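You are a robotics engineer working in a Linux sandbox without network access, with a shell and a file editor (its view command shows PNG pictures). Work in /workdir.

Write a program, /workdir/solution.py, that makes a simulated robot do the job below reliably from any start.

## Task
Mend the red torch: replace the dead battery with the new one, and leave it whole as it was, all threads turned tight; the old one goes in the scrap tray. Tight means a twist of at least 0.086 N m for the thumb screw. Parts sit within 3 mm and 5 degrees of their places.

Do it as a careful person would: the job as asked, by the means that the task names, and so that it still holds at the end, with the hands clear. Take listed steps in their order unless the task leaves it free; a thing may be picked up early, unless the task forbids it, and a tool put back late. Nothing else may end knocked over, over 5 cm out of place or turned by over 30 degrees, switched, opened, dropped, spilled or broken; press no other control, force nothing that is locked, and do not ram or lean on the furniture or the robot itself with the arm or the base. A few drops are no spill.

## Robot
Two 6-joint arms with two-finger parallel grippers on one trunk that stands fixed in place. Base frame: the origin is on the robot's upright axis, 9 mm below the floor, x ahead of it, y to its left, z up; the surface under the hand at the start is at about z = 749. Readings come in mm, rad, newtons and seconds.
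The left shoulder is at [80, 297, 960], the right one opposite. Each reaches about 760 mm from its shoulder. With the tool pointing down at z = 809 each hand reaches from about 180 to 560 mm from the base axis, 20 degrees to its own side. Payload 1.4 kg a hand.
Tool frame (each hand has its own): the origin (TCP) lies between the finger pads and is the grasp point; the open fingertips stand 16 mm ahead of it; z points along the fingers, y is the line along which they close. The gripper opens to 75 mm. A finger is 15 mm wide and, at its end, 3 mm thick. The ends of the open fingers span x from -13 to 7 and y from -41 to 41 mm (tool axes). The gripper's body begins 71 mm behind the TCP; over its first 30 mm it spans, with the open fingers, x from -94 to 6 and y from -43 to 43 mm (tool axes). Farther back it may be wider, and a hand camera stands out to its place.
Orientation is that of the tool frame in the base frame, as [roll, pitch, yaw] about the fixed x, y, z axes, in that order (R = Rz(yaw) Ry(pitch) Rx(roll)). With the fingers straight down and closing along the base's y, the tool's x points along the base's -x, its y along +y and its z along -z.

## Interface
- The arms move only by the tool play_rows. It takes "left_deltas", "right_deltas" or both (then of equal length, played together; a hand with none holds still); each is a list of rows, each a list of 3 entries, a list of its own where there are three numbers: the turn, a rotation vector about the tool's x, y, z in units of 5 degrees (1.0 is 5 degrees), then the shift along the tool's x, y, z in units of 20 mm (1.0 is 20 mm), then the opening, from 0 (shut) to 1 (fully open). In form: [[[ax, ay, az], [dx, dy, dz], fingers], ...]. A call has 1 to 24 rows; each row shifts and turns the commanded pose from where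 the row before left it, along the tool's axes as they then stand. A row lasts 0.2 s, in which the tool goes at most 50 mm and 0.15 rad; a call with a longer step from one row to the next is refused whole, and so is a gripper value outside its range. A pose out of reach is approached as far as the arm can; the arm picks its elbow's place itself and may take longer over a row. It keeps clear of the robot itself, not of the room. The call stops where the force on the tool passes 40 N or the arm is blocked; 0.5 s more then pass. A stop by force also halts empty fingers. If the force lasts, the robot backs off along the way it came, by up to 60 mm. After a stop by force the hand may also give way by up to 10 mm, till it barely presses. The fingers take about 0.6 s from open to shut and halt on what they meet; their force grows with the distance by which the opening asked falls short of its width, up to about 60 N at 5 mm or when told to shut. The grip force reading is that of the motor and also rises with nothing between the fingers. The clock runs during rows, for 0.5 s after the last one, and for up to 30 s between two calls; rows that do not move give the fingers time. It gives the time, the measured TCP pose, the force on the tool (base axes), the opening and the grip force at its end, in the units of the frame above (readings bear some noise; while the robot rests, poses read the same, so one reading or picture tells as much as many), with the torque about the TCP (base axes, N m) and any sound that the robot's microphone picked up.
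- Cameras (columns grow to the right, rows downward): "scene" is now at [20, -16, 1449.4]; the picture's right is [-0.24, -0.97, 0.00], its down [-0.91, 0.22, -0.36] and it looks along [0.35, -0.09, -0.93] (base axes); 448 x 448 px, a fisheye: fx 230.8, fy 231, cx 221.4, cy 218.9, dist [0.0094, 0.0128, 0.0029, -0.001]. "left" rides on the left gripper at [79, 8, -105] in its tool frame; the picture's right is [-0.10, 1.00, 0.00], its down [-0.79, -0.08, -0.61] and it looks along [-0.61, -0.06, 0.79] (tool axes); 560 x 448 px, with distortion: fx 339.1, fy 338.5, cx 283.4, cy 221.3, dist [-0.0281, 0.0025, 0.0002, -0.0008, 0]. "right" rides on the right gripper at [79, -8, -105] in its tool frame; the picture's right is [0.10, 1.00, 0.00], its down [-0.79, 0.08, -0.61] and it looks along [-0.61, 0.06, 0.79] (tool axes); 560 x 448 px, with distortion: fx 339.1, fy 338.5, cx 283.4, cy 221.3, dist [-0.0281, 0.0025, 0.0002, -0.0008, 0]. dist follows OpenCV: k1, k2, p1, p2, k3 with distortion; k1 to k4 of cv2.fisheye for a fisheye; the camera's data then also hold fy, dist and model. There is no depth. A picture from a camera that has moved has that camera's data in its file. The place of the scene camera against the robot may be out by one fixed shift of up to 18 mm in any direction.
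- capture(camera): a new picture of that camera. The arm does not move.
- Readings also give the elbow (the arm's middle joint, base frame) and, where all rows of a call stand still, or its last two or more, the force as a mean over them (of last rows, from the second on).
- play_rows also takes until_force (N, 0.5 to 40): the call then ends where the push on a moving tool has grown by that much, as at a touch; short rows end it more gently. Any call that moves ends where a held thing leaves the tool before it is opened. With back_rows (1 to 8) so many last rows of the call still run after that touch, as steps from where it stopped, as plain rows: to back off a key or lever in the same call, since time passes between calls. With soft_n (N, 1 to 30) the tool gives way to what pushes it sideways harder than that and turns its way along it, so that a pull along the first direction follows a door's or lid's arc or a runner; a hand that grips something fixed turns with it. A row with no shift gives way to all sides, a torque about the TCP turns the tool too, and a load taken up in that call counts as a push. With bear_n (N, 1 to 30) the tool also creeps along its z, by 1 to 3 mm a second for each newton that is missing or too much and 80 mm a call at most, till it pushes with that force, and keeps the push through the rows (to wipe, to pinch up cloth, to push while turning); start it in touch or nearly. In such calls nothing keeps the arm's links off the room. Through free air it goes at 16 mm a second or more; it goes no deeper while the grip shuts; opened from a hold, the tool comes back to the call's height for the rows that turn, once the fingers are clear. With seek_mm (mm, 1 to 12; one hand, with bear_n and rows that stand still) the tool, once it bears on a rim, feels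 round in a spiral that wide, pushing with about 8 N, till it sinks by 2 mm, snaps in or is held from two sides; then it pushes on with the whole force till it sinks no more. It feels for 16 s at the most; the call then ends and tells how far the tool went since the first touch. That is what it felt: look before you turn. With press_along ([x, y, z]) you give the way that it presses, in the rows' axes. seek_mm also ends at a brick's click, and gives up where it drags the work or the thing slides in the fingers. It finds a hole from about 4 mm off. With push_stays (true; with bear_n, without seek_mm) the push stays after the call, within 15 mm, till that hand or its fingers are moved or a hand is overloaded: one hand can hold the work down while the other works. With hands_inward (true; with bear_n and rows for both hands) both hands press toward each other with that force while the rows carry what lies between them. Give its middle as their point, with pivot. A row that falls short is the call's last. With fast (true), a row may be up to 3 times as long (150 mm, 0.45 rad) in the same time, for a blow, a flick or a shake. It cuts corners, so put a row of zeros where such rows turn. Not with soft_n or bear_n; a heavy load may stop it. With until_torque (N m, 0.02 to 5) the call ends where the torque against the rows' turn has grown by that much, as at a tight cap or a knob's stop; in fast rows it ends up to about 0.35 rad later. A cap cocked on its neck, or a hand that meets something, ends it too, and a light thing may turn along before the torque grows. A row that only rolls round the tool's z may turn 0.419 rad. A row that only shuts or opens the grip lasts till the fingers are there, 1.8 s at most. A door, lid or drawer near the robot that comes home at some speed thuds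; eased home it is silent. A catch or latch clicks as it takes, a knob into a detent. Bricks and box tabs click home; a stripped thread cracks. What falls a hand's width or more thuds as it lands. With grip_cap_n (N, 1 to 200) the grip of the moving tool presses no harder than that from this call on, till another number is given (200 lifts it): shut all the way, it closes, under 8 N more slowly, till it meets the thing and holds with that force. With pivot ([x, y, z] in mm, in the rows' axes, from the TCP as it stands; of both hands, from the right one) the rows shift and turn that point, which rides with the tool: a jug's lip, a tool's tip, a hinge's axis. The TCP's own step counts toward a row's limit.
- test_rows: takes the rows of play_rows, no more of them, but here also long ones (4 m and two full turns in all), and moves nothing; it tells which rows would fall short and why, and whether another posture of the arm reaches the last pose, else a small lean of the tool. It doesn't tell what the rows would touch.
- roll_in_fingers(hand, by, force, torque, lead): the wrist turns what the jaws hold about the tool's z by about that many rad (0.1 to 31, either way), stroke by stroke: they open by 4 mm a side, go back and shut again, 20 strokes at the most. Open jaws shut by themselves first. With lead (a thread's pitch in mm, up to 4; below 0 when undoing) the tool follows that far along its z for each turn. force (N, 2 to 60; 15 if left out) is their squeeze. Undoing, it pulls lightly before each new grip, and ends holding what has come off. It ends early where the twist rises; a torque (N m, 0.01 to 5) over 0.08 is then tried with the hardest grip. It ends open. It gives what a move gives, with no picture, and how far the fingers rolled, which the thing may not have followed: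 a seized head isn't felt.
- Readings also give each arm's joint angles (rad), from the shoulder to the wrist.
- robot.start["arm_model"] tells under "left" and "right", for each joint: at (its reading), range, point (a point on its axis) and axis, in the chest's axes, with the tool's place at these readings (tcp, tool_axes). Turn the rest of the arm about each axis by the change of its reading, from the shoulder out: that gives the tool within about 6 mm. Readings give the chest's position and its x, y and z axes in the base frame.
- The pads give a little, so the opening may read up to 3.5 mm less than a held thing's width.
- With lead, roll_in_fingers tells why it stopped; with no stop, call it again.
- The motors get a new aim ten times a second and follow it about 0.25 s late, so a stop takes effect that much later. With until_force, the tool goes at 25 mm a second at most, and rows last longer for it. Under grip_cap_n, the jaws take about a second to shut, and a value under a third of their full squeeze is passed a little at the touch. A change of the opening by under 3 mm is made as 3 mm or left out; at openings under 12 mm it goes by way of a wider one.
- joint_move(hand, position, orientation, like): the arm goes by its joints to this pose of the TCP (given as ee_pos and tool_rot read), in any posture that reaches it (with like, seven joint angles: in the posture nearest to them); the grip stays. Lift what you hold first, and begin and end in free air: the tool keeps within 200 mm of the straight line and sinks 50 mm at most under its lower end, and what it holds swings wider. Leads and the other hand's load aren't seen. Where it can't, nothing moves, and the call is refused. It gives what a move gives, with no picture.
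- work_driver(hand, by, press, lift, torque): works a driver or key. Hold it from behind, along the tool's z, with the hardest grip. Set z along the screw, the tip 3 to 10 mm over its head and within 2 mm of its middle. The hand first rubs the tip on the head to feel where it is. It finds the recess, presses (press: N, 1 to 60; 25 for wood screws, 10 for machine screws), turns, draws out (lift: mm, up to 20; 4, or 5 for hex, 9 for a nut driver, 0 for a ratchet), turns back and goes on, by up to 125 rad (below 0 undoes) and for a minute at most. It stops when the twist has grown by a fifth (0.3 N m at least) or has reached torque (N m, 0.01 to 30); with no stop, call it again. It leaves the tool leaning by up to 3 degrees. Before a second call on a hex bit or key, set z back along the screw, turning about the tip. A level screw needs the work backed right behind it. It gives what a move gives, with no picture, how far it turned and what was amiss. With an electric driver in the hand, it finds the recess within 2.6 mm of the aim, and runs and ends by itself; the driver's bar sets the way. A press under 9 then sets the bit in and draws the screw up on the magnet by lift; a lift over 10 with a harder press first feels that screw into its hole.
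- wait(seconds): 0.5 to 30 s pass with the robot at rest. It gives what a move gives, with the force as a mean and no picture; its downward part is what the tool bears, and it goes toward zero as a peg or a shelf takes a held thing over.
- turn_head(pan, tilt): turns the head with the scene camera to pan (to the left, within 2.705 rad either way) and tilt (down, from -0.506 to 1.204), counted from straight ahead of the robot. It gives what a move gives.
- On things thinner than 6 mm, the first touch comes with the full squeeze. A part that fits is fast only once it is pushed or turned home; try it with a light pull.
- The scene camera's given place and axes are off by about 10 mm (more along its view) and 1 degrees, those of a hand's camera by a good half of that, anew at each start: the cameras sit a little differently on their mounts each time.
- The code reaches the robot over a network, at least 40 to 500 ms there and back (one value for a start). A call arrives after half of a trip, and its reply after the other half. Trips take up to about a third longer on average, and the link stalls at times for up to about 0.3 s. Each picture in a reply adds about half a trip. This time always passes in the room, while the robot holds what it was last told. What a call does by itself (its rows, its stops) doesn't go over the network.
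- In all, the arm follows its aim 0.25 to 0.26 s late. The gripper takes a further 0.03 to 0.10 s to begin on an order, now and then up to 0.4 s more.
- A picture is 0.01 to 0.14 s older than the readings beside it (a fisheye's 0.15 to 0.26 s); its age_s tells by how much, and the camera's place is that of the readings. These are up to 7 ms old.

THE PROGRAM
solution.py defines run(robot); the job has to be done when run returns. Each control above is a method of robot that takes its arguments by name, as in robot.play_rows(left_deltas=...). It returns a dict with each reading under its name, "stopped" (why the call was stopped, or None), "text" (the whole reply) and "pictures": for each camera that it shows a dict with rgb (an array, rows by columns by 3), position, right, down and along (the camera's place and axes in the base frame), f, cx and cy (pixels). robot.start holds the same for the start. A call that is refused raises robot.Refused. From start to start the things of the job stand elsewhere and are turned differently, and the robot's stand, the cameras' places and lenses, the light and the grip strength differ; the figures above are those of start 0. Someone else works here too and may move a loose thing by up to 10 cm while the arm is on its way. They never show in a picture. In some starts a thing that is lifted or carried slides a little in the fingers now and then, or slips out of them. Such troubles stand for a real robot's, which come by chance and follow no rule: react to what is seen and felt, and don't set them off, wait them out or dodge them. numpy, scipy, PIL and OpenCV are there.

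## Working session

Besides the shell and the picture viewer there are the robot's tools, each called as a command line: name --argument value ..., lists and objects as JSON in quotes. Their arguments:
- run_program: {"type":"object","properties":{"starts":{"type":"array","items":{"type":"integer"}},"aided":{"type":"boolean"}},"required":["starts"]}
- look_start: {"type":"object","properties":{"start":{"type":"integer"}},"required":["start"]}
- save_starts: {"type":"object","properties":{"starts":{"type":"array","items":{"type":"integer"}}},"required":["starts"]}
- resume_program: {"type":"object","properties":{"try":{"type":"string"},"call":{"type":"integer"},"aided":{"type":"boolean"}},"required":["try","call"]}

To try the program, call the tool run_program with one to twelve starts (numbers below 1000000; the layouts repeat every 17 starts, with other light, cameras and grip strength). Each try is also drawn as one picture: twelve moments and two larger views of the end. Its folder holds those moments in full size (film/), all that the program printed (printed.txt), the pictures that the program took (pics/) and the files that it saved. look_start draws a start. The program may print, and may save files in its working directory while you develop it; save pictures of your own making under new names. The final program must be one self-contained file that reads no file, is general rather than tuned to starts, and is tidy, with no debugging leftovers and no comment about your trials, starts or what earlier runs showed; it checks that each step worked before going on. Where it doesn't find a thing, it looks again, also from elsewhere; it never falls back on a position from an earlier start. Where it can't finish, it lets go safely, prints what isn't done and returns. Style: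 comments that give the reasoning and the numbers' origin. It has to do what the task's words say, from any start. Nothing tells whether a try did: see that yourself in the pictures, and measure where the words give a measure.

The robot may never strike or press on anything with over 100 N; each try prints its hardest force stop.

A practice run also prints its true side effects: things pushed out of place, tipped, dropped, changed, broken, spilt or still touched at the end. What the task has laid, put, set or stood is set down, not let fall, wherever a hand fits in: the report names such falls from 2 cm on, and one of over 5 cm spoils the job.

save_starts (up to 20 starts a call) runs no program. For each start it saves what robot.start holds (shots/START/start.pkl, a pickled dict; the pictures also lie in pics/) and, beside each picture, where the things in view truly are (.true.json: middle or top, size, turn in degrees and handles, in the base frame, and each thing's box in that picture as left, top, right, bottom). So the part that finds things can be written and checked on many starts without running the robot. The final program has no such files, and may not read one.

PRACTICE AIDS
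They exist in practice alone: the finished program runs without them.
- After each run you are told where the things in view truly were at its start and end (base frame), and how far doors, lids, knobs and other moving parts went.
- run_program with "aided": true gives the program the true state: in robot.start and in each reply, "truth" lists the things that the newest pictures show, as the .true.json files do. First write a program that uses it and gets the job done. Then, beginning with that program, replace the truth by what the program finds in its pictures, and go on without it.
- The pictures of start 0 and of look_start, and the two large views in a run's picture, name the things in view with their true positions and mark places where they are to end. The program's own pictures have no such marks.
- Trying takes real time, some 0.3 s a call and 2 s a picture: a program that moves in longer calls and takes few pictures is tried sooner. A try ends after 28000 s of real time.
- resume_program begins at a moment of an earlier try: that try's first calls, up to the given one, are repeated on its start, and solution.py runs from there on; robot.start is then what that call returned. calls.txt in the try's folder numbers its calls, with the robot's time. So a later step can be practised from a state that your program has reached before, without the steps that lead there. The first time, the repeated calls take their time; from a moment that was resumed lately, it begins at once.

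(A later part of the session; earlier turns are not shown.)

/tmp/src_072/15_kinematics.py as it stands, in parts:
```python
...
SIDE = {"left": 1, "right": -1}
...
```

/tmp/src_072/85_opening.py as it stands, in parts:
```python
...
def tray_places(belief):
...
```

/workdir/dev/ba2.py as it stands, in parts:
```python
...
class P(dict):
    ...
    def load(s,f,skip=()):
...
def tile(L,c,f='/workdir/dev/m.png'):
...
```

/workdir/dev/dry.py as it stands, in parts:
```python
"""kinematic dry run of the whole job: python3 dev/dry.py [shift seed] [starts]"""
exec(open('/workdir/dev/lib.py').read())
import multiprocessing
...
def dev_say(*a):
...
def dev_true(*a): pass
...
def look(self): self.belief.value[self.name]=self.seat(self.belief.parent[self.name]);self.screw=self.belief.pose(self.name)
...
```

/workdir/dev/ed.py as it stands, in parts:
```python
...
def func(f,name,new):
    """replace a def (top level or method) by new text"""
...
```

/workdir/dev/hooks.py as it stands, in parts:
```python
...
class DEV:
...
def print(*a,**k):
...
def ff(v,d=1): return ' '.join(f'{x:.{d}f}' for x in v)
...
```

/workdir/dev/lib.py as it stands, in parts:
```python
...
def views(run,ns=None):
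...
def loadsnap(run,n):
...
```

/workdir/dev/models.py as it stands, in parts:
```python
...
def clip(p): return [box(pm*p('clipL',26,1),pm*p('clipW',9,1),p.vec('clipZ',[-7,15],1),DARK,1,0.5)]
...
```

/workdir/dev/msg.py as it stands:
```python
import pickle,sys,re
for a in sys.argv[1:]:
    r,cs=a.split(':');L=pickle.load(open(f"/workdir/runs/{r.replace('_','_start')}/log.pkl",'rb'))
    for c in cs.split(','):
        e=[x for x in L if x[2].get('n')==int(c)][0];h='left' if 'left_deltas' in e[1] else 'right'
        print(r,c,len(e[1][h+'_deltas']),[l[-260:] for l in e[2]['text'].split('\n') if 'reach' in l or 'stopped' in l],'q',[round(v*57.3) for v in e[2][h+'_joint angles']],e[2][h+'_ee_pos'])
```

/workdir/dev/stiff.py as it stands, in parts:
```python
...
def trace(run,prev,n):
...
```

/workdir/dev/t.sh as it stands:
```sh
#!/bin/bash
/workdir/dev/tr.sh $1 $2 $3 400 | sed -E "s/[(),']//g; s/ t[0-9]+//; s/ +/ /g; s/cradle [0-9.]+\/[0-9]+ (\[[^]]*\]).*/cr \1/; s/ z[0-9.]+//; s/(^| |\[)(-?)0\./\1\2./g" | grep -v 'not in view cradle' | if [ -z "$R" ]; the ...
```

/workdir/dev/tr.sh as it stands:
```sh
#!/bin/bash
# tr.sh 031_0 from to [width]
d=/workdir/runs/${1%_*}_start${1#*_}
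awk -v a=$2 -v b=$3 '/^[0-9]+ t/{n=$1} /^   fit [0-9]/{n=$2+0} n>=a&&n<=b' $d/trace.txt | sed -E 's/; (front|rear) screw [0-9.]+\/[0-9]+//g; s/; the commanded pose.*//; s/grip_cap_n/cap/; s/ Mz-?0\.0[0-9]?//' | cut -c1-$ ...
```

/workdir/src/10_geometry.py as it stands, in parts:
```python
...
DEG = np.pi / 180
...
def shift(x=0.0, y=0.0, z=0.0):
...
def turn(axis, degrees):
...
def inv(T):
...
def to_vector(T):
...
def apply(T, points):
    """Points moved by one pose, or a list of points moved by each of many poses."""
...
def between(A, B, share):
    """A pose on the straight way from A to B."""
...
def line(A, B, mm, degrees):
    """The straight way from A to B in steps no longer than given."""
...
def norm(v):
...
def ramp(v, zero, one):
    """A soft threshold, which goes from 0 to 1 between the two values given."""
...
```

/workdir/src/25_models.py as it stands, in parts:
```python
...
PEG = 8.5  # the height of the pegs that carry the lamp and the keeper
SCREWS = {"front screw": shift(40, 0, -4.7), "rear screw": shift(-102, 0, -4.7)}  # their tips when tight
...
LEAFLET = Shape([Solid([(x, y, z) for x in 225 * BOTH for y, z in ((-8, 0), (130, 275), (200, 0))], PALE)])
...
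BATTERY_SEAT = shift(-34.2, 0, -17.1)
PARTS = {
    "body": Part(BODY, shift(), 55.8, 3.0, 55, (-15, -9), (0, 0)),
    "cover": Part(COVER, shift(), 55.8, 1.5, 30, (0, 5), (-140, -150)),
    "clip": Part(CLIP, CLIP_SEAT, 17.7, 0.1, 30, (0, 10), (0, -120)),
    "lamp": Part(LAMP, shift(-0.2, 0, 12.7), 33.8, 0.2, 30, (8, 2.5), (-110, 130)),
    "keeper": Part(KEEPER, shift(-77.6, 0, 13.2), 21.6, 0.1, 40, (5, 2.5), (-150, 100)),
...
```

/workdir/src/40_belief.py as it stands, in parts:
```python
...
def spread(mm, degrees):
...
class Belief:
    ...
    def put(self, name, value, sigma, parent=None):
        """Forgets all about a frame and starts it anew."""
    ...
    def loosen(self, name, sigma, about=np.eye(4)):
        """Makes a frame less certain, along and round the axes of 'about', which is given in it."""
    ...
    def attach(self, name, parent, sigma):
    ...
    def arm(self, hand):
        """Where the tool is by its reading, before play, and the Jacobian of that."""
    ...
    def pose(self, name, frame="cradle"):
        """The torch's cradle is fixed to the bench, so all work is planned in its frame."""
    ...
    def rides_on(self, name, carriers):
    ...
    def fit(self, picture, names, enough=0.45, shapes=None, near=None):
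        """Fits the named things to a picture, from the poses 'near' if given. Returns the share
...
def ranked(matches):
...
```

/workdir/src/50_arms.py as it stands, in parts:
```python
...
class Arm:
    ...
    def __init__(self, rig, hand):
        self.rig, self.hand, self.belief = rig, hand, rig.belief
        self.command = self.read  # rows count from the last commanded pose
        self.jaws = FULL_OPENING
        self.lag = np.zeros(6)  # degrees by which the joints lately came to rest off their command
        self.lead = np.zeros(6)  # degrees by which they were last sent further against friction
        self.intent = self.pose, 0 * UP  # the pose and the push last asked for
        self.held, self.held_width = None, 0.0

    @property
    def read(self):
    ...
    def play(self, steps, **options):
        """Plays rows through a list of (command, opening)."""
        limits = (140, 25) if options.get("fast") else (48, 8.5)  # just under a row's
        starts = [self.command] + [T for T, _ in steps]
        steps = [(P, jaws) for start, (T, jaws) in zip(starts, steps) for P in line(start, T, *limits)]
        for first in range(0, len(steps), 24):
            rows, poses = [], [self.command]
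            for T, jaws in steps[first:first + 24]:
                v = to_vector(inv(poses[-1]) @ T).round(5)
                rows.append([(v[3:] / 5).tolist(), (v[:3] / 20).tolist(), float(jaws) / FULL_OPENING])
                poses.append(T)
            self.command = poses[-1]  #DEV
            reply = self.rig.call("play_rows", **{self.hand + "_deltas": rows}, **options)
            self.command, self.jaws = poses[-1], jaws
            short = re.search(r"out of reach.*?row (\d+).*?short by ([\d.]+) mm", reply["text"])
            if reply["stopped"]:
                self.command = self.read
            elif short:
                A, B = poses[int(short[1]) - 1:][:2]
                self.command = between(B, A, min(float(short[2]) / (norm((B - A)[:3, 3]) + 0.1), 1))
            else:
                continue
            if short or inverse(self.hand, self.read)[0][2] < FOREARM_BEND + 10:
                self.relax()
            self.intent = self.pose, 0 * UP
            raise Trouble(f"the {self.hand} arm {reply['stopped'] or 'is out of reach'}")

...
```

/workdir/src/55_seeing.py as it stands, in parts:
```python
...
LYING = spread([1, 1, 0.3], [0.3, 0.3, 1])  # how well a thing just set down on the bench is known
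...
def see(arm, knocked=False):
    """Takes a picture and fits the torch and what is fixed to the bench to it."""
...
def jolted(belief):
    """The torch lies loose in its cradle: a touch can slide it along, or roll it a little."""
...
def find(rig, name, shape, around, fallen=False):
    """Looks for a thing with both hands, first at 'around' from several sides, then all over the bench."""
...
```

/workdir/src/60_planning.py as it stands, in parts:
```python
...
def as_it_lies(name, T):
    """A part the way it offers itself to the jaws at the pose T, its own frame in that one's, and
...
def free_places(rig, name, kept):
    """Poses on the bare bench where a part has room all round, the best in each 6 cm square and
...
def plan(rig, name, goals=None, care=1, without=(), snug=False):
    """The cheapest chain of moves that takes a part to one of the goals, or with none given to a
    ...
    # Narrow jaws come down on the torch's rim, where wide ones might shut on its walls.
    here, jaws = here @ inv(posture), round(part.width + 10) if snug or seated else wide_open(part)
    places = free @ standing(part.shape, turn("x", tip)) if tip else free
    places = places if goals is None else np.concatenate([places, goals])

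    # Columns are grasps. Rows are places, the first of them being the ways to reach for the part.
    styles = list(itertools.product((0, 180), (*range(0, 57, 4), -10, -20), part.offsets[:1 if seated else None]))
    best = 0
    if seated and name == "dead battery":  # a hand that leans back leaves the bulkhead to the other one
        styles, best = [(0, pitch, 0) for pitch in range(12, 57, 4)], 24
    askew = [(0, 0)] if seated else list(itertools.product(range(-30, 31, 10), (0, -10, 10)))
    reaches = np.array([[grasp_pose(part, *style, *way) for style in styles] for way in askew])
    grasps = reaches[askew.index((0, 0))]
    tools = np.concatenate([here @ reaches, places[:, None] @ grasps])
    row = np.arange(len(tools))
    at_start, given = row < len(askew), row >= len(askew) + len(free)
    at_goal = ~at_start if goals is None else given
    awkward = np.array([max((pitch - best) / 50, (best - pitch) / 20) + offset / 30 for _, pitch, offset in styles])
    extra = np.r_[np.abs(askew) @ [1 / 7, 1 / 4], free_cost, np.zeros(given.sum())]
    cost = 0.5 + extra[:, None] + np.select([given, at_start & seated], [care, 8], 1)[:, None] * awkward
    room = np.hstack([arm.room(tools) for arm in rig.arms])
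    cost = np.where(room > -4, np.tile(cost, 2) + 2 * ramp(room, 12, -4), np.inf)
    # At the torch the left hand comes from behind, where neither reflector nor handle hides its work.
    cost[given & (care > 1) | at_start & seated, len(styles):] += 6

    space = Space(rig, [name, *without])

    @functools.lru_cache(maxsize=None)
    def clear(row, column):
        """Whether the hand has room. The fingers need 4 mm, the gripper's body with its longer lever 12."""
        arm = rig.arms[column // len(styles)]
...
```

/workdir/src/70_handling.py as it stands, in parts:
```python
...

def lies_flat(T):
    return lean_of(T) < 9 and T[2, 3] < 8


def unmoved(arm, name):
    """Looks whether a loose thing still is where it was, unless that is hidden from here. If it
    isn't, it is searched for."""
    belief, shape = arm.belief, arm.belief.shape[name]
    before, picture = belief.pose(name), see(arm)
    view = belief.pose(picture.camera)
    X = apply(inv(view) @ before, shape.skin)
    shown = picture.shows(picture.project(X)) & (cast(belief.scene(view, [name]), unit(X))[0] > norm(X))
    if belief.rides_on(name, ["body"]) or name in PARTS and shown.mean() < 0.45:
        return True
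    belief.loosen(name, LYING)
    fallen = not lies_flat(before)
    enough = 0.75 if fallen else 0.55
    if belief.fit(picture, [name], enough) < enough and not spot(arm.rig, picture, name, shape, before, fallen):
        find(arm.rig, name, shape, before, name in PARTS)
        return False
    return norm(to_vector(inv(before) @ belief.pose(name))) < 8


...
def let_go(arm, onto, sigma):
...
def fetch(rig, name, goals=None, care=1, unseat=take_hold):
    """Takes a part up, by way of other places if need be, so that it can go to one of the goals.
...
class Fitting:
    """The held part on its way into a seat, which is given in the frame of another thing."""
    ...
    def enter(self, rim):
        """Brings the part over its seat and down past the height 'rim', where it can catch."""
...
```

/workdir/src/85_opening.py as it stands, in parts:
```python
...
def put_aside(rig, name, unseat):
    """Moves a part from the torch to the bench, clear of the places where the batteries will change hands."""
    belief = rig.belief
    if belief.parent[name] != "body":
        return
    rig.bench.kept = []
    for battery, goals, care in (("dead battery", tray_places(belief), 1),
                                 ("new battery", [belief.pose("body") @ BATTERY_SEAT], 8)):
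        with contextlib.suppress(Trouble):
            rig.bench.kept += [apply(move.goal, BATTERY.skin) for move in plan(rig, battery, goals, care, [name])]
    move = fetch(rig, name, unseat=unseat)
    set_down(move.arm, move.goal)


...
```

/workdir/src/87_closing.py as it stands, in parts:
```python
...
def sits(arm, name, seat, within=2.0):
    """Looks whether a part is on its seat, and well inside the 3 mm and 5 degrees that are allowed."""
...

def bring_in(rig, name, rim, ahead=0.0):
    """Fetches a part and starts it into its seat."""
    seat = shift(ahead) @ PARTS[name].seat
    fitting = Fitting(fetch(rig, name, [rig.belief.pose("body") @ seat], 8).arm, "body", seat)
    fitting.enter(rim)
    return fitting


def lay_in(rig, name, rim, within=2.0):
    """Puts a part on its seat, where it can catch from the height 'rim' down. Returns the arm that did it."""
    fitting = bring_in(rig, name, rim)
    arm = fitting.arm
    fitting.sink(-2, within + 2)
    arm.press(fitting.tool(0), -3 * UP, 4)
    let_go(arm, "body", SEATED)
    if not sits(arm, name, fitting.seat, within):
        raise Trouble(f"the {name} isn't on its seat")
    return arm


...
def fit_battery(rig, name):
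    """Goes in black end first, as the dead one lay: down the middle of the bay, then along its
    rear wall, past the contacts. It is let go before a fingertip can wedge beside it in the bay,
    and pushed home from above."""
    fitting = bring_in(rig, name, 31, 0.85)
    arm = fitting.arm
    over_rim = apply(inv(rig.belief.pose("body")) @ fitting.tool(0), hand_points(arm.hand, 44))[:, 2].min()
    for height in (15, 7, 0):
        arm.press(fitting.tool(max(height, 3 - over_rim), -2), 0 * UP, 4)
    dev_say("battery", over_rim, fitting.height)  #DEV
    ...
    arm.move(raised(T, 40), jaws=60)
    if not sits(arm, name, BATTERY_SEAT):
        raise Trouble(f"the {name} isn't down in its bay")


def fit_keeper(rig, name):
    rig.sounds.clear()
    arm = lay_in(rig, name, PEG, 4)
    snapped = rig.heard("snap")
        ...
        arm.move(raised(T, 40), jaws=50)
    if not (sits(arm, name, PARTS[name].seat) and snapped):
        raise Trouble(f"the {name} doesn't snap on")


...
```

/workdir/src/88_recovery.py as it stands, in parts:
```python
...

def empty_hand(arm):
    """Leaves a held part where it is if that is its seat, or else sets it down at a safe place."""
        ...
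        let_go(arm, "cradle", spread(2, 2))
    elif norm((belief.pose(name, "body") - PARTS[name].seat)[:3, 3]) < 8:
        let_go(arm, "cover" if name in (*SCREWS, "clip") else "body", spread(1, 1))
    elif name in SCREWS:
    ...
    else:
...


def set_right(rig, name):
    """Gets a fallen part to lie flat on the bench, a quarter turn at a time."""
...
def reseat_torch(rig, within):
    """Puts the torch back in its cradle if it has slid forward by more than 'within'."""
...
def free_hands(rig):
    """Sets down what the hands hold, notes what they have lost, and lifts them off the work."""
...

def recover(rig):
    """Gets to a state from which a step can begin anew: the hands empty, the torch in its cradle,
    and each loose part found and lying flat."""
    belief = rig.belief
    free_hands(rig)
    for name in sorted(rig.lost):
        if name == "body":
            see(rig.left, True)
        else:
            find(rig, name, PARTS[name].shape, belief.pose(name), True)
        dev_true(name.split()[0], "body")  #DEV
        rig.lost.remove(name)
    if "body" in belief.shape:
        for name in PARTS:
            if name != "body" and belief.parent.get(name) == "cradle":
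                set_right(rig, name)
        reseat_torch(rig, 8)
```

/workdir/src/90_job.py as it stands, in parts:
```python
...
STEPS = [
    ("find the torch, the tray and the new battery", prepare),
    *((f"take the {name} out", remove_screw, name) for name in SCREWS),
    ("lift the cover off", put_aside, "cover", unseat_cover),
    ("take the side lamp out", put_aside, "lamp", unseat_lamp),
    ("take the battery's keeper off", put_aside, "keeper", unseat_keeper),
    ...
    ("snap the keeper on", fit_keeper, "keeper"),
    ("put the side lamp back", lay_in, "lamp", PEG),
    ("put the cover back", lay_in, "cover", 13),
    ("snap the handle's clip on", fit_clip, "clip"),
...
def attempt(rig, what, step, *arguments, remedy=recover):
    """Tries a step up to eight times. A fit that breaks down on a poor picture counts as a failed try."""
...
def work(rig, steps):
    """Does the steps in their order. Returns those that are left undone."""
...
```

```bash
cd /workdir; grep -A3 "fit 3[356][0-9]l" runs/073_start316/trace.txt | grep "fit 3[2-6]" | sed 's/; block 0.00\/0//' | cut -c1-120; dev/t.sh 073_316 363 408 130 | grep -v "^ fit" | sed 's/ g[0-9]* *$//' | head -44; python3 - <<'E'
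import cv2,numpy as np
ims=[cv2.imread(f'/workdir/runs/073_start316/fit_{n:04d}.jpg')[150:896,280:840] for n in (337,350,360)]
cv2.imwrite('/tmp/v.jpg',np.hstack(ims))
E
```

```text
   fit 332l 0.95 z3.0 cradle 0.97/85 [0.6 2.2 0.4 0.2 -0.1 0.1]; body 0.93/136
   fit 332l 0.98 z1.5 new battery 0.98/235 [0.1 0.2 0.9 0.1 -0.3 0.2]
   fit 337l 0.97 z3.4 cradle 0.96/93 [-0.2 -2.1 -0.5 -0.2 0.0 -0.1]; body 0.98/166
   fit 337l 0.97 z0.6 new battery 0.97/220 [0.0 0.1 0.0 0.1 -0.0 0.1]
   fit 350l 0.88 z1.9 cradle 0.98/137 [-0.7 -0.9 0.6 -0.1 0.0 -0.0]; body 0.84/267
   fit 360l 0.98 z1.7 cradle 0.98/126 [-0.5 0.0 0.7 -0.0 0.1 0.0]; body 0.98/257
   fit 360l 0.87 z2.8 new battery 0.87/254 [-2.0 0.8 -1.8 -0.6 1.9 -0.3]
   fit 366l 0.97 z2.4 cradle 0.97/129 [-0.4 1.2 0.8 0.1 0.0 0.1]; body 0.97/307
   fit 368l 0.93 z3.2 cradle 0.98/125 [0.7 -0.7 1.2 -0.1 -0.1 -0.1]; body 0.91/327
363 Ljoint_move tip[-22.9 -2.6 136.6] push[.0 .1 .9] o67.6
364 Rjoint_move tip[275.8 -132.5 224.4] push[-.0 -.1 .3] o74.6
 > slid .67
 > plan new battery left 0 12 0 0 0 9 -33 0 -0
365 L3 tip[-36.2 .7 90.7] push[-.3 -.1 -.1] o53.6
367 L2 tip[-36.7 -1.0 57.2] push[-.3 .0 1.3] o53.6
369 L1 tip[-36.4 .3 60.5] push[-.1 .0 .4] o53.6
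370 L1 tip[-36.1 .0 61.1] push[-.0 .1 .1] o53.6
371 L1 tip[-35.1 .9 64.5] push[.0 .1 -.8] o53.6
372 L2 tip[-37.4 -.4 42.0] push[-.0 -.1 1.2] o53.6
373 L1 tip[-33.3 3.2 52.2] push[.1 .1 -1.7] o53.6
374 L1 tip[-36.1 -.9 44.3] push[-.0 .1 .4] o53.6
375 L1 tip[-35.6 1.2 47.1] push[.1 .0 -.3] o53.6
376 L2 cap=50 tip[-34.8 .5 48.2] push[.1 .2 -.6] o43.4
377 L3 tip[-33.7 2.3 98.9] push[.2 -.0 -.9] o43.4
378 L4 tip[-31.6 1.1 95.3] push[-.1 -.1 .6] o43.4
380 L2 tip[-35.3 -.1 83.8] push[-.1 -.0 .0] o43.4
381 L1 tip[-32.1 1.7 88.6] push[.2 .1 -1.6] o43.4
382 L1 tip[-34.6 .6 83.5] push[-.2 -.0 .1] o43.4
383 L1 tip[-35.1 -.7 85.8] push[.1 .0 -.6] o43.4
385 L1 tip[-35.4 1.3 80.0] push[.1 -.1 .4] o43.4
386 L1 tip[-35.3 -.3 80.0] push[.1 -.1 .4] o43.4
387 L1 tip[-33.1 .8 85.9] push[.1 -.0 -1.2] o43.4
388 L1 tip[-34.1 1.2 81.8] push[-.0 .1 -.2] o43.4
 > hover -.3 .8 34.3 -.1 -.0 .3
389 L3 tip[-35.7 -1.0 72.9] push[.2 -.2 .2] o43.4
 > down 25.45
390 L2 tip[-34.2 -.0 69.7] push[.1 .0 -.1] o43.4
 > down 22.26
391 L2 tip[-35.2 .2 68.3] push[.1 .2 -1.6] o43.4
392 L3 tip[-35.0 -.5 67.3] push[.3 .6 -3.5] o43.4
393 L2 tip[-36.0 -.2 58.5] push[.1 .3 -2.9] o43.4
 > battery 6.48 11.09
394 L2 tip[-35.3 -.8 61.0] push[-.1 .1 -.2] o43.4
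395 L2 tip[-36.2 -2.4 59.3] push[-.2 -.2 .4] o57.4
396 L2 tip[-35.7 -3.6 100.4] push[-.3 -.1 1.2] o57.4
397 L3 tip[-19.5 -.9 79.8] push[.1 .1 .3] o15.7
399 L1 tip[-21.0 -.2 63.7] push[.1 -.1 .2] o15.7
400 L8 tip[-22.0 -.0 57.8] push[.1 .3 -7.5] o15.7
401 L4 tip[-22.7 -.2 57.7] push[.2 .4 -11.7] o15.7
402 L4 tip[-22.0 -2.0 57.4] push[.4 .6 -15.8] o15.7
403 L4 tip[-23.6 -.9 56.7] push[.4 .5 -19.7] o15.7
404 L4 tip[-24.0 -3.5 54.9] push[.4 .4 -24.4] Mz-0.12 o15.7
405 L4 tip[-26.3 -3.6 49.6] push[-.0 .0 -28.0] o15.7
```

View /tmp/v.jpg

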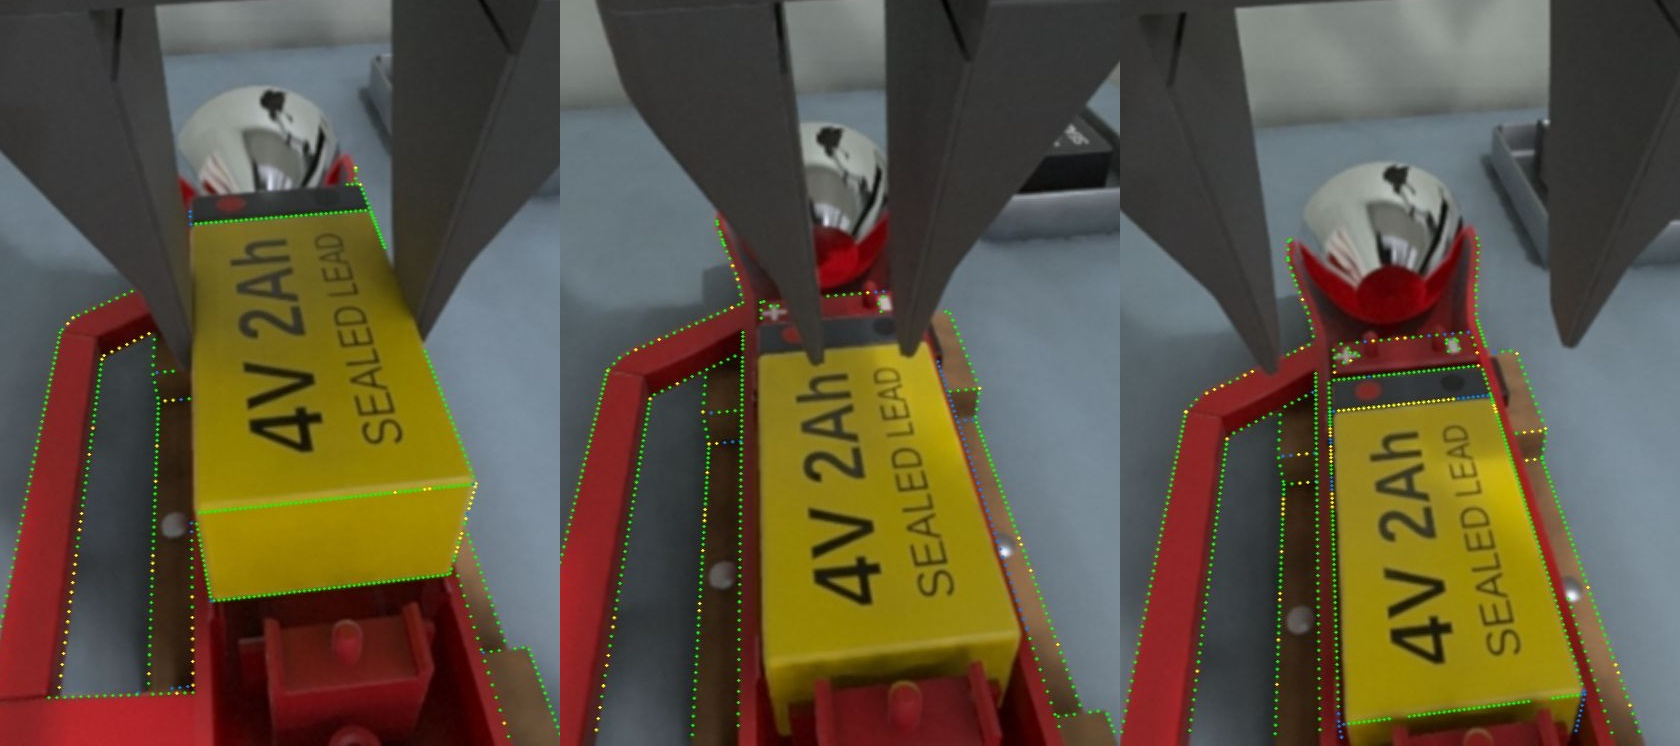

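```bash
cd /workdir; cat > dev/sits.py <<'E'
exec(open('/workdir/dev/lib.py').read())
import re,multiprocessing
DEV.verbose=False
def one(d):
    t=open(d+'/trace.txt').read();run=os.path.basename(d).replace('start','');out=[]
    c={int(n):m for n,m in re.findall(r'fit (\d+)[lr] .*\n +> off seat (.*) (?:True|False)',t)}
    for v in views(run,c):
        b=v.b;name=c[v.i];seat=PARTS[name].seat
        b.fit(v.pic,["cradle","block"]+[n for n in ("body","cover","clip",*SCREWS) if b.rides_on(n,["body"])])
        r=[];st=dict(b.value),b.cov.copy()
        for g,s in ((b.value[name],1.2),(seat,1.2),(seat,0.3)):
            b.value,b.cov=dict(st[0]),st[1].copy();b.put(name,g,spread(s,s),'body');sh=b.fit(v.pic,[name],0.1);m=to_vector(inv(seat)@b.pose(name,'body'));r.append((sh,norm(m[:3]),norm(m[3:])))
        out.append((name,run,v.i,r))
    return out
with multiprocessing.Pool(2) as p: R=sum(p.map(one,sorted(glob.glob('/workdir/runs/07[0-3]*')+glob.glob('/workdir/runs/068*'))),[])
pickle.dump(R,open('/tmp/sits.pkl','wb'))
for name in ('new battery','keeper','lamp','cover'):
    A=np.array([r for n,_,_,r in R if n==name]);print(name,len(A),'median',' | '.join(ff(x,2) for x in np.median(A,0)))
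    for n,run,i,r in R:
        if n==name and (max(x[1] for x in r)>1.6 or min(x[0] for x in r)<.6): print('  ',run,i,' | '.join(f'{a:.2f} {b:.1f} {c:.1f}' for a,b,c in r))
E
OMP_NUM_THREADS=1 python3 dev/sits.py; dev/t.sh 073_313 236 295 150 | grep -v "^ fit" | sed 's/ g[0-9]* *$//; s/push\[[^]]*\] //' | awk 'NR<=13 || /plan|Trying|true|spot|> at|^26[1-4]|^28[4-7]|^29[3-5]/'; python3 dev/msg.py 073_313:263 073_313:286 073_313:294
```

```text
new battery 36 median 0.91 1.78 0.58 | 0.93 1.00 0.49 | 0.92 0.32 0.11
   068_104 370 0.96 1.6 0.6 | 0.95 1.4 0.3 | 0.96 0.5 0.1
   068_109 303 0.31 4.5 1.4 | 0.44 2.6 0.8 | 0.01 0.0 0.0
   068_111 288 0.88 1.9 5.0 | 0.99 0.6 0.4 | 0.98 0.3 0.1
   068_180 306 0.96 1.7 0.7 | 0.94 1.4 0.6 | 0.96 0.4 0.0
   070_0 384 0.84 3.4 1.6 | 0.97 1.6 0.5 | 0.98 0.6 0.2
   070_176 301 0.93 1.8 0.7 | 0.93 1.1 0.5 | 0.93 0.4 0.1
   070_184 323 0.75 9.2 7.4 | 0.97 0.9 0.1 | 0.97 0.4 0.1
   070_9 340 0.89 2.0 0.5 | 0.92 1.0 0.2 | 0.92 0.3 0.1
   072_109 317 0.97 1.8 0.5 | 0.98 1.1 0.3 | 0.98 0.5 0.1
   072_177 306 0.88 2.2 0.6 | 0.91 0.9 0.3 | 0.91 0.3 0.1
   072_184 319 0.93 1.7 0.2 | 0.95 1.0 0.3 | 0.96 0.3 0.1
   072_220 416 0.98 2.0 0.4 | 0.99 1.0 0.1 | 1.00 0.3 0.1
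   073_300 313 0.96 1.8 0.3 | 0.96 1.2 0.5 | 0.97 0.3 0.2
   073_301 312 0.85 2.2 0.4 | 0.87 1.1 0.6 | 0.88 0.3 0.1
   073_306 304 0.89 2.0 0.8 | 0.89 1.3 0.9 | 0.90 0.4 0.2
   073_309 296 0.90 2.0 1.0 | 0.89 1.3 0.6 | 0.92 0.4 0.0
   073_310 305 0.91 1.9 0.6 | 0.93 1.4 0.6 | 0.93 0.5 0.1
   073_311 351 0.91 2.5 0.4 | 0.93 1.0 0.5 | 0.92 0.3 0.2
   073_316 360 0.85 4.9 1.5 | 0.86 4.1 1.6 | 0.99 0.3 0.1
   073_316 408 0.92 9.3 3.9 | 0.63 5.4 2.7 | 0.29 0.2 0.4
   073_316 469 0.95 9.3 4.2 | 0.76 4.6 2.3 | 0.09 0.0 0.0
   073_316 514 0.91 9.3 3.7 | 0.74 6.1 2.8 | 0.30 0.2 0.1
keeper 68 median 0.90 1.31 0.42 | 0.90 0.80 0.27 | 0.89 0.30 0.04
   068_106 367 0.90 2.4 0.6 | 0.92 1.3 0.4 | 0.90 0.3 0.0
   068_107 348 0.91 2.1 0.4 | 0.92 1.0 0.1 | 0.87 0.4 0.0
   068_118 331 0.92 2.1 0.6 | 0.88 1.3 0.3 | 0.87 0.4 0.1
   068_180 328 0.93 2.0 0.5 | 0.96 1.4 0.2 | 0.88 0.6 0.0
   070_176 322 0.92 1.6 0.3 | 0.93 1.2 0.1 | 0.92 0.5 0.0
   070_184 353 0.95 2.1 0.5 | 0.91 0.9 0.6 | 0.89 0.4 0.1
   070_184 365 0.86 1.8 0.6 | 0.85 0.6 0.4 | 0.81 0.3 0.0
   072_109 343 0.93 1.8 0.5 | 0.90 1.1 0.3 | 0.89 0.6 0.0
   072_177 327 0.92 2.0 0.3 | 0.93 1.2 0.2 | 0.89 0.4 0.1
   072_183 394 0.93 2.0 0.1 | 0.92 1.3 0.1 | 0.92 0.6 0.0
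   072_184 347 0.90 2.2 0.2 | 0.92 1.3 0.3 | 0.91 0.4 0.0
   072_220 442 0.85 2.0 0.4 | 0.84 0.9 0.3 | 0.79 0.4 0.0
   072_8 337 0.86 2.0 0.6 | 0.88 1.3 0.3 | 0.90 0.6 0.0
   073_301 335 0.89 2.7 0.7 | 0.90 1.0 0.4 | 0.90 0.4 0.1
   073_303 367 0.90 2.7 0.7 | 0.88 1.5 0.2 | 0.88 0.5 0.0
   073_303 378 0.93 2.1 1.0 | 0.93 0.9 0.3 | 0.93 0.3 0.1
   073_303 408 0.93 1.9 0.8 | 0.93 0.6 0.3 | 0.92 0.2 0.0
   073_303 497 0.91 1.7 0.8 | 0.90 0.9 0.5 | 0.93 0.3 0.1
   073_306 324 0.92 2.0 0.2 | 0.93 1.3 0.2 | 0.94 0.4 0.0
   073_306 335 0.92 1.7 0.6 | 0.92 0.7 0.1 | 0.90 0.3 0.0
   073_308 396 0.95 2.3 0.4 | 0.96 1.3 0.3 | 0.95 0.5 0.0
   073_309 318 0.95 2.0 0.3 | 0.94 1.4 0.2 | 0.93 0.5 0.0
lamp 31 median 1.00 0.79 0.34 | 1.00 0.67 0.26 | 1.00 0.30 0.09
   073_304 455 0.97 6.7 6.6 | 0.88 3.8 2.5 | 0.50 0.4 0.1
cover 33 median 0.95 1.11 0.44 | 0.96 0.80 0.36 | 0.95 0.23 0.14
   068_111 370 0.95 1.8 0.3 | 0.90 1.2 0.2 | 0.82 0.4 0.0
   068_118 397 0.94 6.5 2.9 | 0.97 5.1 2.3 | 0.66 0.8 0.5
   070_5 430 0.88 6.2 3.6 | 0.88 4.7 2.8 | 0.64 0.6 0.5
   072_109 408 0.96 6.2 0.5 | 0.84 4.6 0.3 | 0.81 0.8 0.3
   073_301 392 0.96 1.6 0.6 | 0.96 1.3 0.5 | 0.94 0.3 0.2
236 L4 tip[-29.7 -.4 86.5] o43.8
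237 R4 tip[23.2 4.5 69.2] o0.0
238 R4 tip[53.2 -56.4 106.0] o0.0
 > out 43.47 -.8 -.4 39.9 .0 -.7 -.0
241 R16 tip[262.1 -416.9 223.8] o74.5
242 L22 tip[20.8 -4.7 109.6] o0.0 g30 {stopped: stopped in row 3 left hand: the held thing left the tool
Trying to put the dead battery in the scrap tray: the left arm stopped in row 3 left hand: the held thing left the tool
 > at play < drive < follow < travel < go < lower < set_down < scrap
== SNAP 242 trouble 589 s
243 L2 tip[21.5 -4.1 110.4] o8.0
244 L3 tip[21.3 -3.7 156.8] o8.0
245 Ljoint_move tip[20.7 -3.8 156.3] o8.0
246 Rjoint_move tip[262.1 -416.7 223.8] o74.5
 spot dead battery .58 [-55 -40 44 43 l91]
 spot dead battery .92 [-36 -71 31 -1 l33]
 true dead battery -26.9 .4 44.0 yaw -1 tilt 9 23 66
 true torch body 4.9 13.8 37.0 yaw -1 tilt 0 1 72
 > plan dead battery right 0 0 0 0 0 29 -184 -92 120
 spot dead battery .56 [-64 -61 51 71 l91]
 spot dead battery .96 [-28 0 30 0 l8]
 > plan dead battery left 0 0 0 0 0 44 -180 -90 -30
262 L1 tip[-184.0 -86.2 31.2] o43.8
263 L2 tip[-186.4 -87.0 25.1] o43.8
264 Ljoint_move tip[-186.3 -87.3 25.3] o43.8
Trying to put the dead battery in the scrap tray: the left arm is out of reach.
 > at play < drive < press < lower < set_down < set_right < recover
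 > plan dead battery right 180 0 0 0 0 3 197 -126 -180
285 R1 tip[-182.8 -85.8 38.4] o74.5
286 R2 tip[-182.8 -85.8 38.4] o74.5
287 Rjoint_move tip[-183.0 -84.7 39.8] o74.5
Trying to put the dead battery in the scrap tray: the right arm is out of reach.
 > at play < drive < follow < move < settle < reach_for < fetch < scrap
 > plan dead battery right 180 0 0 0 0 0 197 -126 -180
294 R2 tip[-184.1 -86.4 45.4] o74.5
295 Rjoint_move tip[-184.1 -86.0 45.9] o74.5
Trying to put the dead battery in the scrap tray: the right arm is out of reach.
 > at play < drive < follow < move < reach_for < fetch < scrap
073_313 263 2 ["left hand out of reach, approached as far as the arm can: row 2 (row 2: the arm would meet the robot's body; short by 3.0 mm and 0.0 rad)"] q [50, 10, 0, 140, 22, 87, -20] [212.8, 128.7, 790.4]
073_313 286 2 ["right hand out of reach, approached as far as the arm can: row 1 (row 1: the arm would meet the robot's body; short by 9.0 mm and 0.0 rad)"] q [70, 59, 0, 56, 62, 88, -23] [228.0, 135.4, 808.0]
073_313 294 2 ["right hand out of reach, approached as far as the arm can: row 2 (row 2: the arm would meet the robot's body; short by 10.0 mm and 0.0 rad)"] q [71, 59, 0, 53, 65, 89, -23] [226.6, 136.3, 814.8]
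```

```bash
cd /workdir; cat > /tmp/v.py <<'E'
exec(open('/workdir/dev/lib.py').read())
import re
rig=loadsnap('073_313',242);b=rig.belief
b.put('dead battery',shift(-28,0,30),LYING,'cradle');rig.left.held=None
P,c=free_places(rig,'dead battery',rig.bench.kept);o=np.argsort(c);print(len(P),[(ff(P[k,:2,3],0),round(float(c[k]),1)) for k in o[:60:4]])
s=2;im=np.full(rig.bench.votes.shape+(3,),128,np.uint8);im[rig.bench.votes>0]=255;im[rig.bench.votes<0]=60;im=cv2.resize(im,None,fx=10,fy=10,interpolation=0)
def px(X): return tuple(int(v) for v in (X[0]+445,X[1]+305))
for n,sh in b.shape.items():
    for X in apply(b.pose(n),sh.skin): cv2.circle(im,px(X),1,(0,0,255),-1)
for K in rig.bench.kept:
    for X in K: cv2.circle(im,px(X),1,(255,0,255),-1)
for T in rig.bench.leaflets:
    for X in apply(T,LEAFLET.skin): cv2.circle(im,px(X),1,(255,0,0),-1)
for T,k in zip(P,c): cv2.circle(im,px(T[:,3]),4,(0,int(np.clip(255-50*k,0,255)),0),-1)
for a in rig.arms: cv2.circle(im,px(a.shoulder),12,(0,200,255),-1)
cv2.line(im,px(apply(rig.left.base,[148,-600,750])),px(apply(rig.left.base,[148,600,750])),(0,200,255))
cv2.imwrite('/tmp/v.jpg',im[::-1])
# inward swings that were reached
Q={h:[] for h in SIDE}
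for d in glob.glob('/workdir/runs/0[567]*/log.pkl'):
    for n,k,o in pickle.load(open(d,'rb')):
        for h in SIDE:
            if h+'_joint angles' in o and (h+'_deltas' in k):
                q=np.array(o[h+'_joint angles'])/DEG
                Q[h].append(np.r_[q,"robot's body" in o['text']])
for h in SIDE:
    A=np.array(Q[h]);A=A[A[:,0]>55];A=A[np.unique(np.c_[A[:,:2]//6,A[:,-1]],axis=0,return_index=True)[1]];print(h,[ff(q[[0,1,3,7]],0) for q in A[np.argsort(-A[:,0])][:14]])
E
python3 /tmp/v.py
```

```text
136 [('140 90', 3.6), ('-180 -90', 3.8), ('140 90', 3.9), ('-320 50', 4.1), ('-320 70', 4.2), ('-320 70', 4.2), ('-300 30', 4.3), ('-280 -10', 4.4), ('-320 50', 4.5), ('-280 -10', 4.6), ('-300 30', 4.7), ('-320 50', 4.8), ('-320 170', 5.0), ('-300 170', 5.1), ('-320 170', 5.1)]
left ['95 41 63 0', '74 46 57 0', '70 42 63 0', '70 41 63 0', '66 60 59 0', '66 63 60 0', '65 22 123 0', '65 47 88 0', '64 50 88 0', '61 55 61 0', '60 61 52 0', '60 66 41 0', '60 67 48 0', '59 44 84 0']
right ['76 48 88 0', '74 54 88 0', '74 55 85 0', '74 39 91 0', '73 34 108 0', '72 27 107 0', '71 63 76 1', '71 26 120 0', '70 17 109 0', '70 59 56 1', '70 60 77 0', '69 38 78 0', '69 68 49 0', '68 54 66 0']
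```

View /tmp/v.jpg

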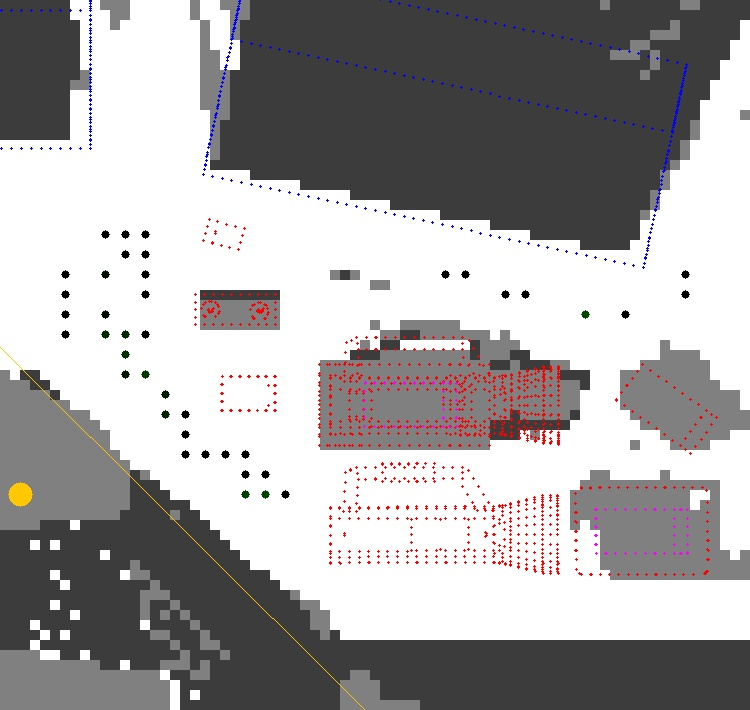

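```bash
cd /workdir; cat > /tmp/e.py <<'E'
from dev.ed import *
func('87','sits','''
def sits(arm, name, within=2.0):
    """Looks whether a part is on its seat, and well inside the 3 mm and 5 degrees that are allowed."""
    belief, seat = arm.belief, PARTS[name].seat
    jolted(belief)
    belief.loosen(name, spread(1, 1))
    picture = see(arm)

    def share(guess, doubt, enough=np.inf):
        belief.put(name, guess, spread(doubt, doubt), "body")
        return belief.fit(picture, [name], enough)

    # A free fit can drift along the line of sight, so it has to be clearly better than the seat itself.
    guesses = (seat, 0.3, 0.07), (seat, 1.2, 0), (belief.value[name], 1.2, 0)
    _, guess, doubt = ranked((share(guess, doubt) + favour, guess, doubt) for guess, doubt, favour in guesses)[0]
    found = share(guess, doubt, 0.5) >= 0.5
    miss = off_seat(belief, name)
    dev_say("off seat", name, found, miss)  #DEV
    return found and norm(miss[:3]) < within and norm(miss[3:]) < 1.8 * within
''')
func('87','bring_in','''
def bring_in(rig, name, unseat, rim, ahead=0.0):
    """Fetches a part, from the torch itself if it sits badly there, and starts it into its seat."""
    seat = shift(ahead) @ PARTS[name].seat
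    fitting = Fitting(fetch(rig, name, [rig.belief.pose("body") @ seat], 8, unseat).arm, "body", seat)
    fitting.enter(rim)
    return fitting
''')
sub('87','def lay_in(rig, name, rim, within=2.0):','def lay_in(rig, name, unseat, rim, within=2.0):')
sub('87','fitting = bring_in(rig, name, rim)','fitting = bring_in(rig, name, unseat, rim)')
sub('87','sits(arm, name, fitting.seat, within)','sits(arm, name, within)')
sub('87','fitting = bring_in(rig, name, 31, 0.85)','fitting = bring_in(rig, name, unseat_battery, 31, 0.85)  # the bay is 31 mm deep, and 1.7 too long')
sub('87','sits(arm, name, BATTERY_SEAT)','sits(arm, name)')
sub('87','lay_in(rig, name, PEG, 4)','lay_in(rig, name, unseat_keeper, PEG, 4)')
sub('87','sits(arm, name, PARTS[name].seat) and snapped','sits(arm, name, 3) and snapped')
sub('90','lay_in, "lamp", PEG)','lay_in, "lamp", unseat_lamp, PEG)')
sub('90','lay_in, "cover", 13)','lay_in, "cover", unseat_cover, 13)')
sub('70','''def unmoved(arm, name):''','''def off_seat(belief, name):
    return to_vector(inv(PARTS[name].seat) @ belief.pose(name, "body"))


def unmoved(arm, name):''')
sub('88','''norm((belief.pose(name, "body") - PARTS[name].seat)[:3, 3]) < 8''','''norm(off_seat(belief, name)[:3]) < 8''')
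func('88','recover','''
def recover(rig):
    """Gets to a state from which a step can begin anew: the hands empty, the torch in its cradle,
    and each loose part found and the right way up."""
    belief = rig.belief
    free_hands(rig)
    for name in sorted(rig.lost):
        if name == "body":
            see(rig.left, True)
        else:
            find(rig, name, PARTS[name].shape, belief.pose(name), True)
            if norm(off_seat(belief, name)) < 8:  # it has dropped in, and may stick there
                belief.attach(name, carrier(name), spread(1, 1))
        dev_true(name.split()[0], "body")  #DEV
        rig.lost.remove(name)
    if "body" in belief.shape:
        # A torch that has to be put back first is rid of all that has fallen onto it.
        slid = belief.pose("body")[0, 3] > 8
        for name in PARTS:
            loose = name != "body" and belief.parent.get(name) == "cradle"
            if loose and (slid or as_it_lies(name, belief.pose(name))[2]):
                set_right(rig, name)
        reseat_torch(rig, 8)
''')
sub('88','''def empty_hand(arm):''','''def carrier(name):
    return "cover" if name in (*SCREWS, "clip") else "body"


def empty_hand(arm):''')
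sub('88','''let_go(arm, "cover" if name in (*SCREWS, "clip") else "body", spread(1, 1))''','''let_go(arm, carrier(name), spread(1, 1))''')
sub('85','''    if belief.parent[name] != "body":
        return
''','''    if lies_flat(belief.pose(name)):
        return
''')
sub('70','''def lies_flat(T):
''','''def lies_flat(T):
    """Whether a part at the pose T lies upright on the bench itself."""
''')
sub('50','''        self.held, self.held_width = None, 0.0
''','''        self.held, self.held_width = None, 0.0
        self.shortfalls = 0
''')
sub('50','''                self.command = between(B, A, min(float(short[2]) / (norm((B - A)[:3, 3]) + 0.1), 1))
''','''                self.command = between(B, A, min(float(short[2]) / (norm((B - A)[:3, 3]) + 0.1), 1))
                self.shortfalls += 1
''')
sub('60','''    cost = np.where(room > -4, np.tile(cost, 2) + 2 * ramp(room, 12, -4), np.inf)
''','''    # The limits are known to about a centimetre. An arm that has met one keeps further from them.
    wary = np.repeat([1 + min(arm.shortfalls, 3) for arm in rig.arms], len(styles))
    cost = np.where(room > -4, np.tile(cost, 2) + 2 * wary ** 2 * ramp(room, 6 + 6 * wary, -4), np.inf)
''')
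sub('60','''if seated and name == "dead battery":''','''if seated and "battery" in name:''')
E
PYTHONPATH=. python3 /tmp/e.py; python3 dev/build.py final; python3 dev/lint.py
cat > /tmp/v.py <<'E'
exec(open('/workdir/dev/lib.py').read())
rig=loadsnap('073_313',287);b=rig.belief
for l,r in ((0,0),(1,0),(1,1),(1,2),(2,2)):
    rig.left.shortfalls,rig.right.shortfalls=l,r
    plan(rig,'dead battery',tray_places(b))
b.put('dead battery',shift(-28,0,30)@turn('y',-8),LYING,'cradle');rig.left.shortfalls=rig.right.shortfalls=0
plan(rig,'dead battery',tray_places(b))
rig=loadsnap('073_316',360);b=rig.belief;plan(rig,'new battery',[b.pose('body')@BATTERY_SEAT],8)
E
python3 /tmp/v.py; grep SNAP runs/073_start316/trace.txt | cut -c9-16 | tr '\n' ';'; grep SNAP runs/073_start304/trace.txt | cut -c9-16 | tr '\n' ';'; dev/t.sh 073_304 438 455 130 | sed 's/ g[0-9]* *$//'
```

```text
unused top {'run'}
undefined set()
unused attr set()
2511 lines
   > plan dead battery ('right', (180, 0, 0), (0, 0), 0, '197 -126 -180')
   > plan dead battery ('right', (180, 0, 0), (0, 0), 0, '197 -126 -180')
   > plan dead battery ('right', (180, 0, 0), (0, 10), 12, '197 -126 -180')
   > plan dead battery ('left', (0, 40, 0), (-30, -10), 18, '197 -126 0')
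   > plan dead battery ('right', (180, 0, 0), (0, 10), 12, '197 -126 -180')
   > plan dead battery ('right', (0, 0, 0), (0, 0), 8, '197 -126 0')
   > plan new battery ('left', (0, 24, 0), (0, 0), 41, '-34 0 -0')
22 1 tor;110 2 fr;194 3 re;213 4 co;233 5 si;256 6 ba;304 7 de;360 trou;408 trou;469 trou;514 trou;514 end ;23 1 tor;141 2 fr;216 3 re;236 4 co;253 5 si;277 6 ba;327 7 de;390 8 ne;427 9 ke;455 trou;487 10 s;511 11 c;548 12 h;571 13 f;595 14 r;703 15 f;769 16 r;769 17 t;775 end ;438 L1 tip[10.7 1.6 69.5] push[.2 .1 -.2] o33.3
439 L1 tip[9.1 .0 66.1] push[-.3 -.1 .8] o33.3
440 L1 tip[9.6 1.4 69.5] push[.0 -.0 -.2] o33.3
 fit 441l .99 cr [.5 .1 .6 -.0 -.0 .1]
 fit 441l .72 lamp .72/131 [-.2 -.0 .1 .0 -.2 -.1]
442 L1 tip[11.2 .2 68.1] push[.4 -.1 -.5] o33.3
443 L1 tip[9.9 .5 65.4] push[-.0 .1 .4] o33.3
444 L1 tip[9.8 .6 65.3] push[-.0 .1 .4] o33.3
445 L1 tip[10.0 .1 65.8] push[.2 -.1 .2] o33.3
 > hover -.2 -.2 10.6 .1 .3 -.1
446 L3 tip[10.0 .0 59.2] push[-.2 .1 -.0] o33.3
 > down 3.94
447 L1 tip[10.2 .2 59.6] push[.1 .1 -.8] o33.3
 > down 4.35
448 L2 tip[10.2 -.3 58.7] push[-.2 .1 -1.3] o33.3
 > down 3.37
449 L24 tip[10.1 .9 59.7] push[.3 .0 -1.5] o33.3
450 L1 tip[10.1 -.3 59.2] push[.5 .2 -1.8] o33.3
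 > rubbed 3.94
451 L3 tip[10.1 -1.0 57.9] push[.3 .2 -3.9] o33.3
452 L1 tip[8.8 -1.4 60.1] push[.0 .1 -.5] o33.3
453 L2 tip[8.9 -1.4 59.3] push[-.3 -.0 -.2] o47.3
454 L2 tip[6.4 -1.2 103.0] push[-.3 -.1 .4] o47.3
 fit 455l .97 cr [-.3 -.6 -.7 -.1 .1 .1]
 fit 455l .98 lamp .98/194 [-3.3 1.2 .2 -.0 -6.8 -.1]
 > off seat lamp True -4.4 -.5 5.0 -.2 -6.6 -.3
Trying to put the side lamp back: the lamp isnt on its seat.
 > at lay_in
== SNAP 455 trouble 978 s
```

```bash
cd /workdir; PYTHONPATH=. python3 - <<'E'
from dev.ed import *
sub('87','''    fitting = bring_in(rig, name, unseat_battery, 31, 0.85)  # the bay is 31 mm deep, and 1.7 too long
''','''    fitting = bring_in(rig, name, unseat_battery, 31, 0.85)  # the bay's depth, and its middle from the seat
''')
E
cat > dev/x_one.py <<'E'
def main(rig,b,L,R):
    if DEV.n: attempt(rig,'recover',recover,remedy=free_hands)
    work(rig,STEPS[DEV.step:DEV.step+1]);L.look();dev_true('battery','keeper','lamp','cover','body')
E
python3 dev/build.py dev/x_one.py 073_303:378 073_316:360 073_316:408 073_313:242 073_313:287 073_304:455 072_109:408
```

```text
(no output)
```

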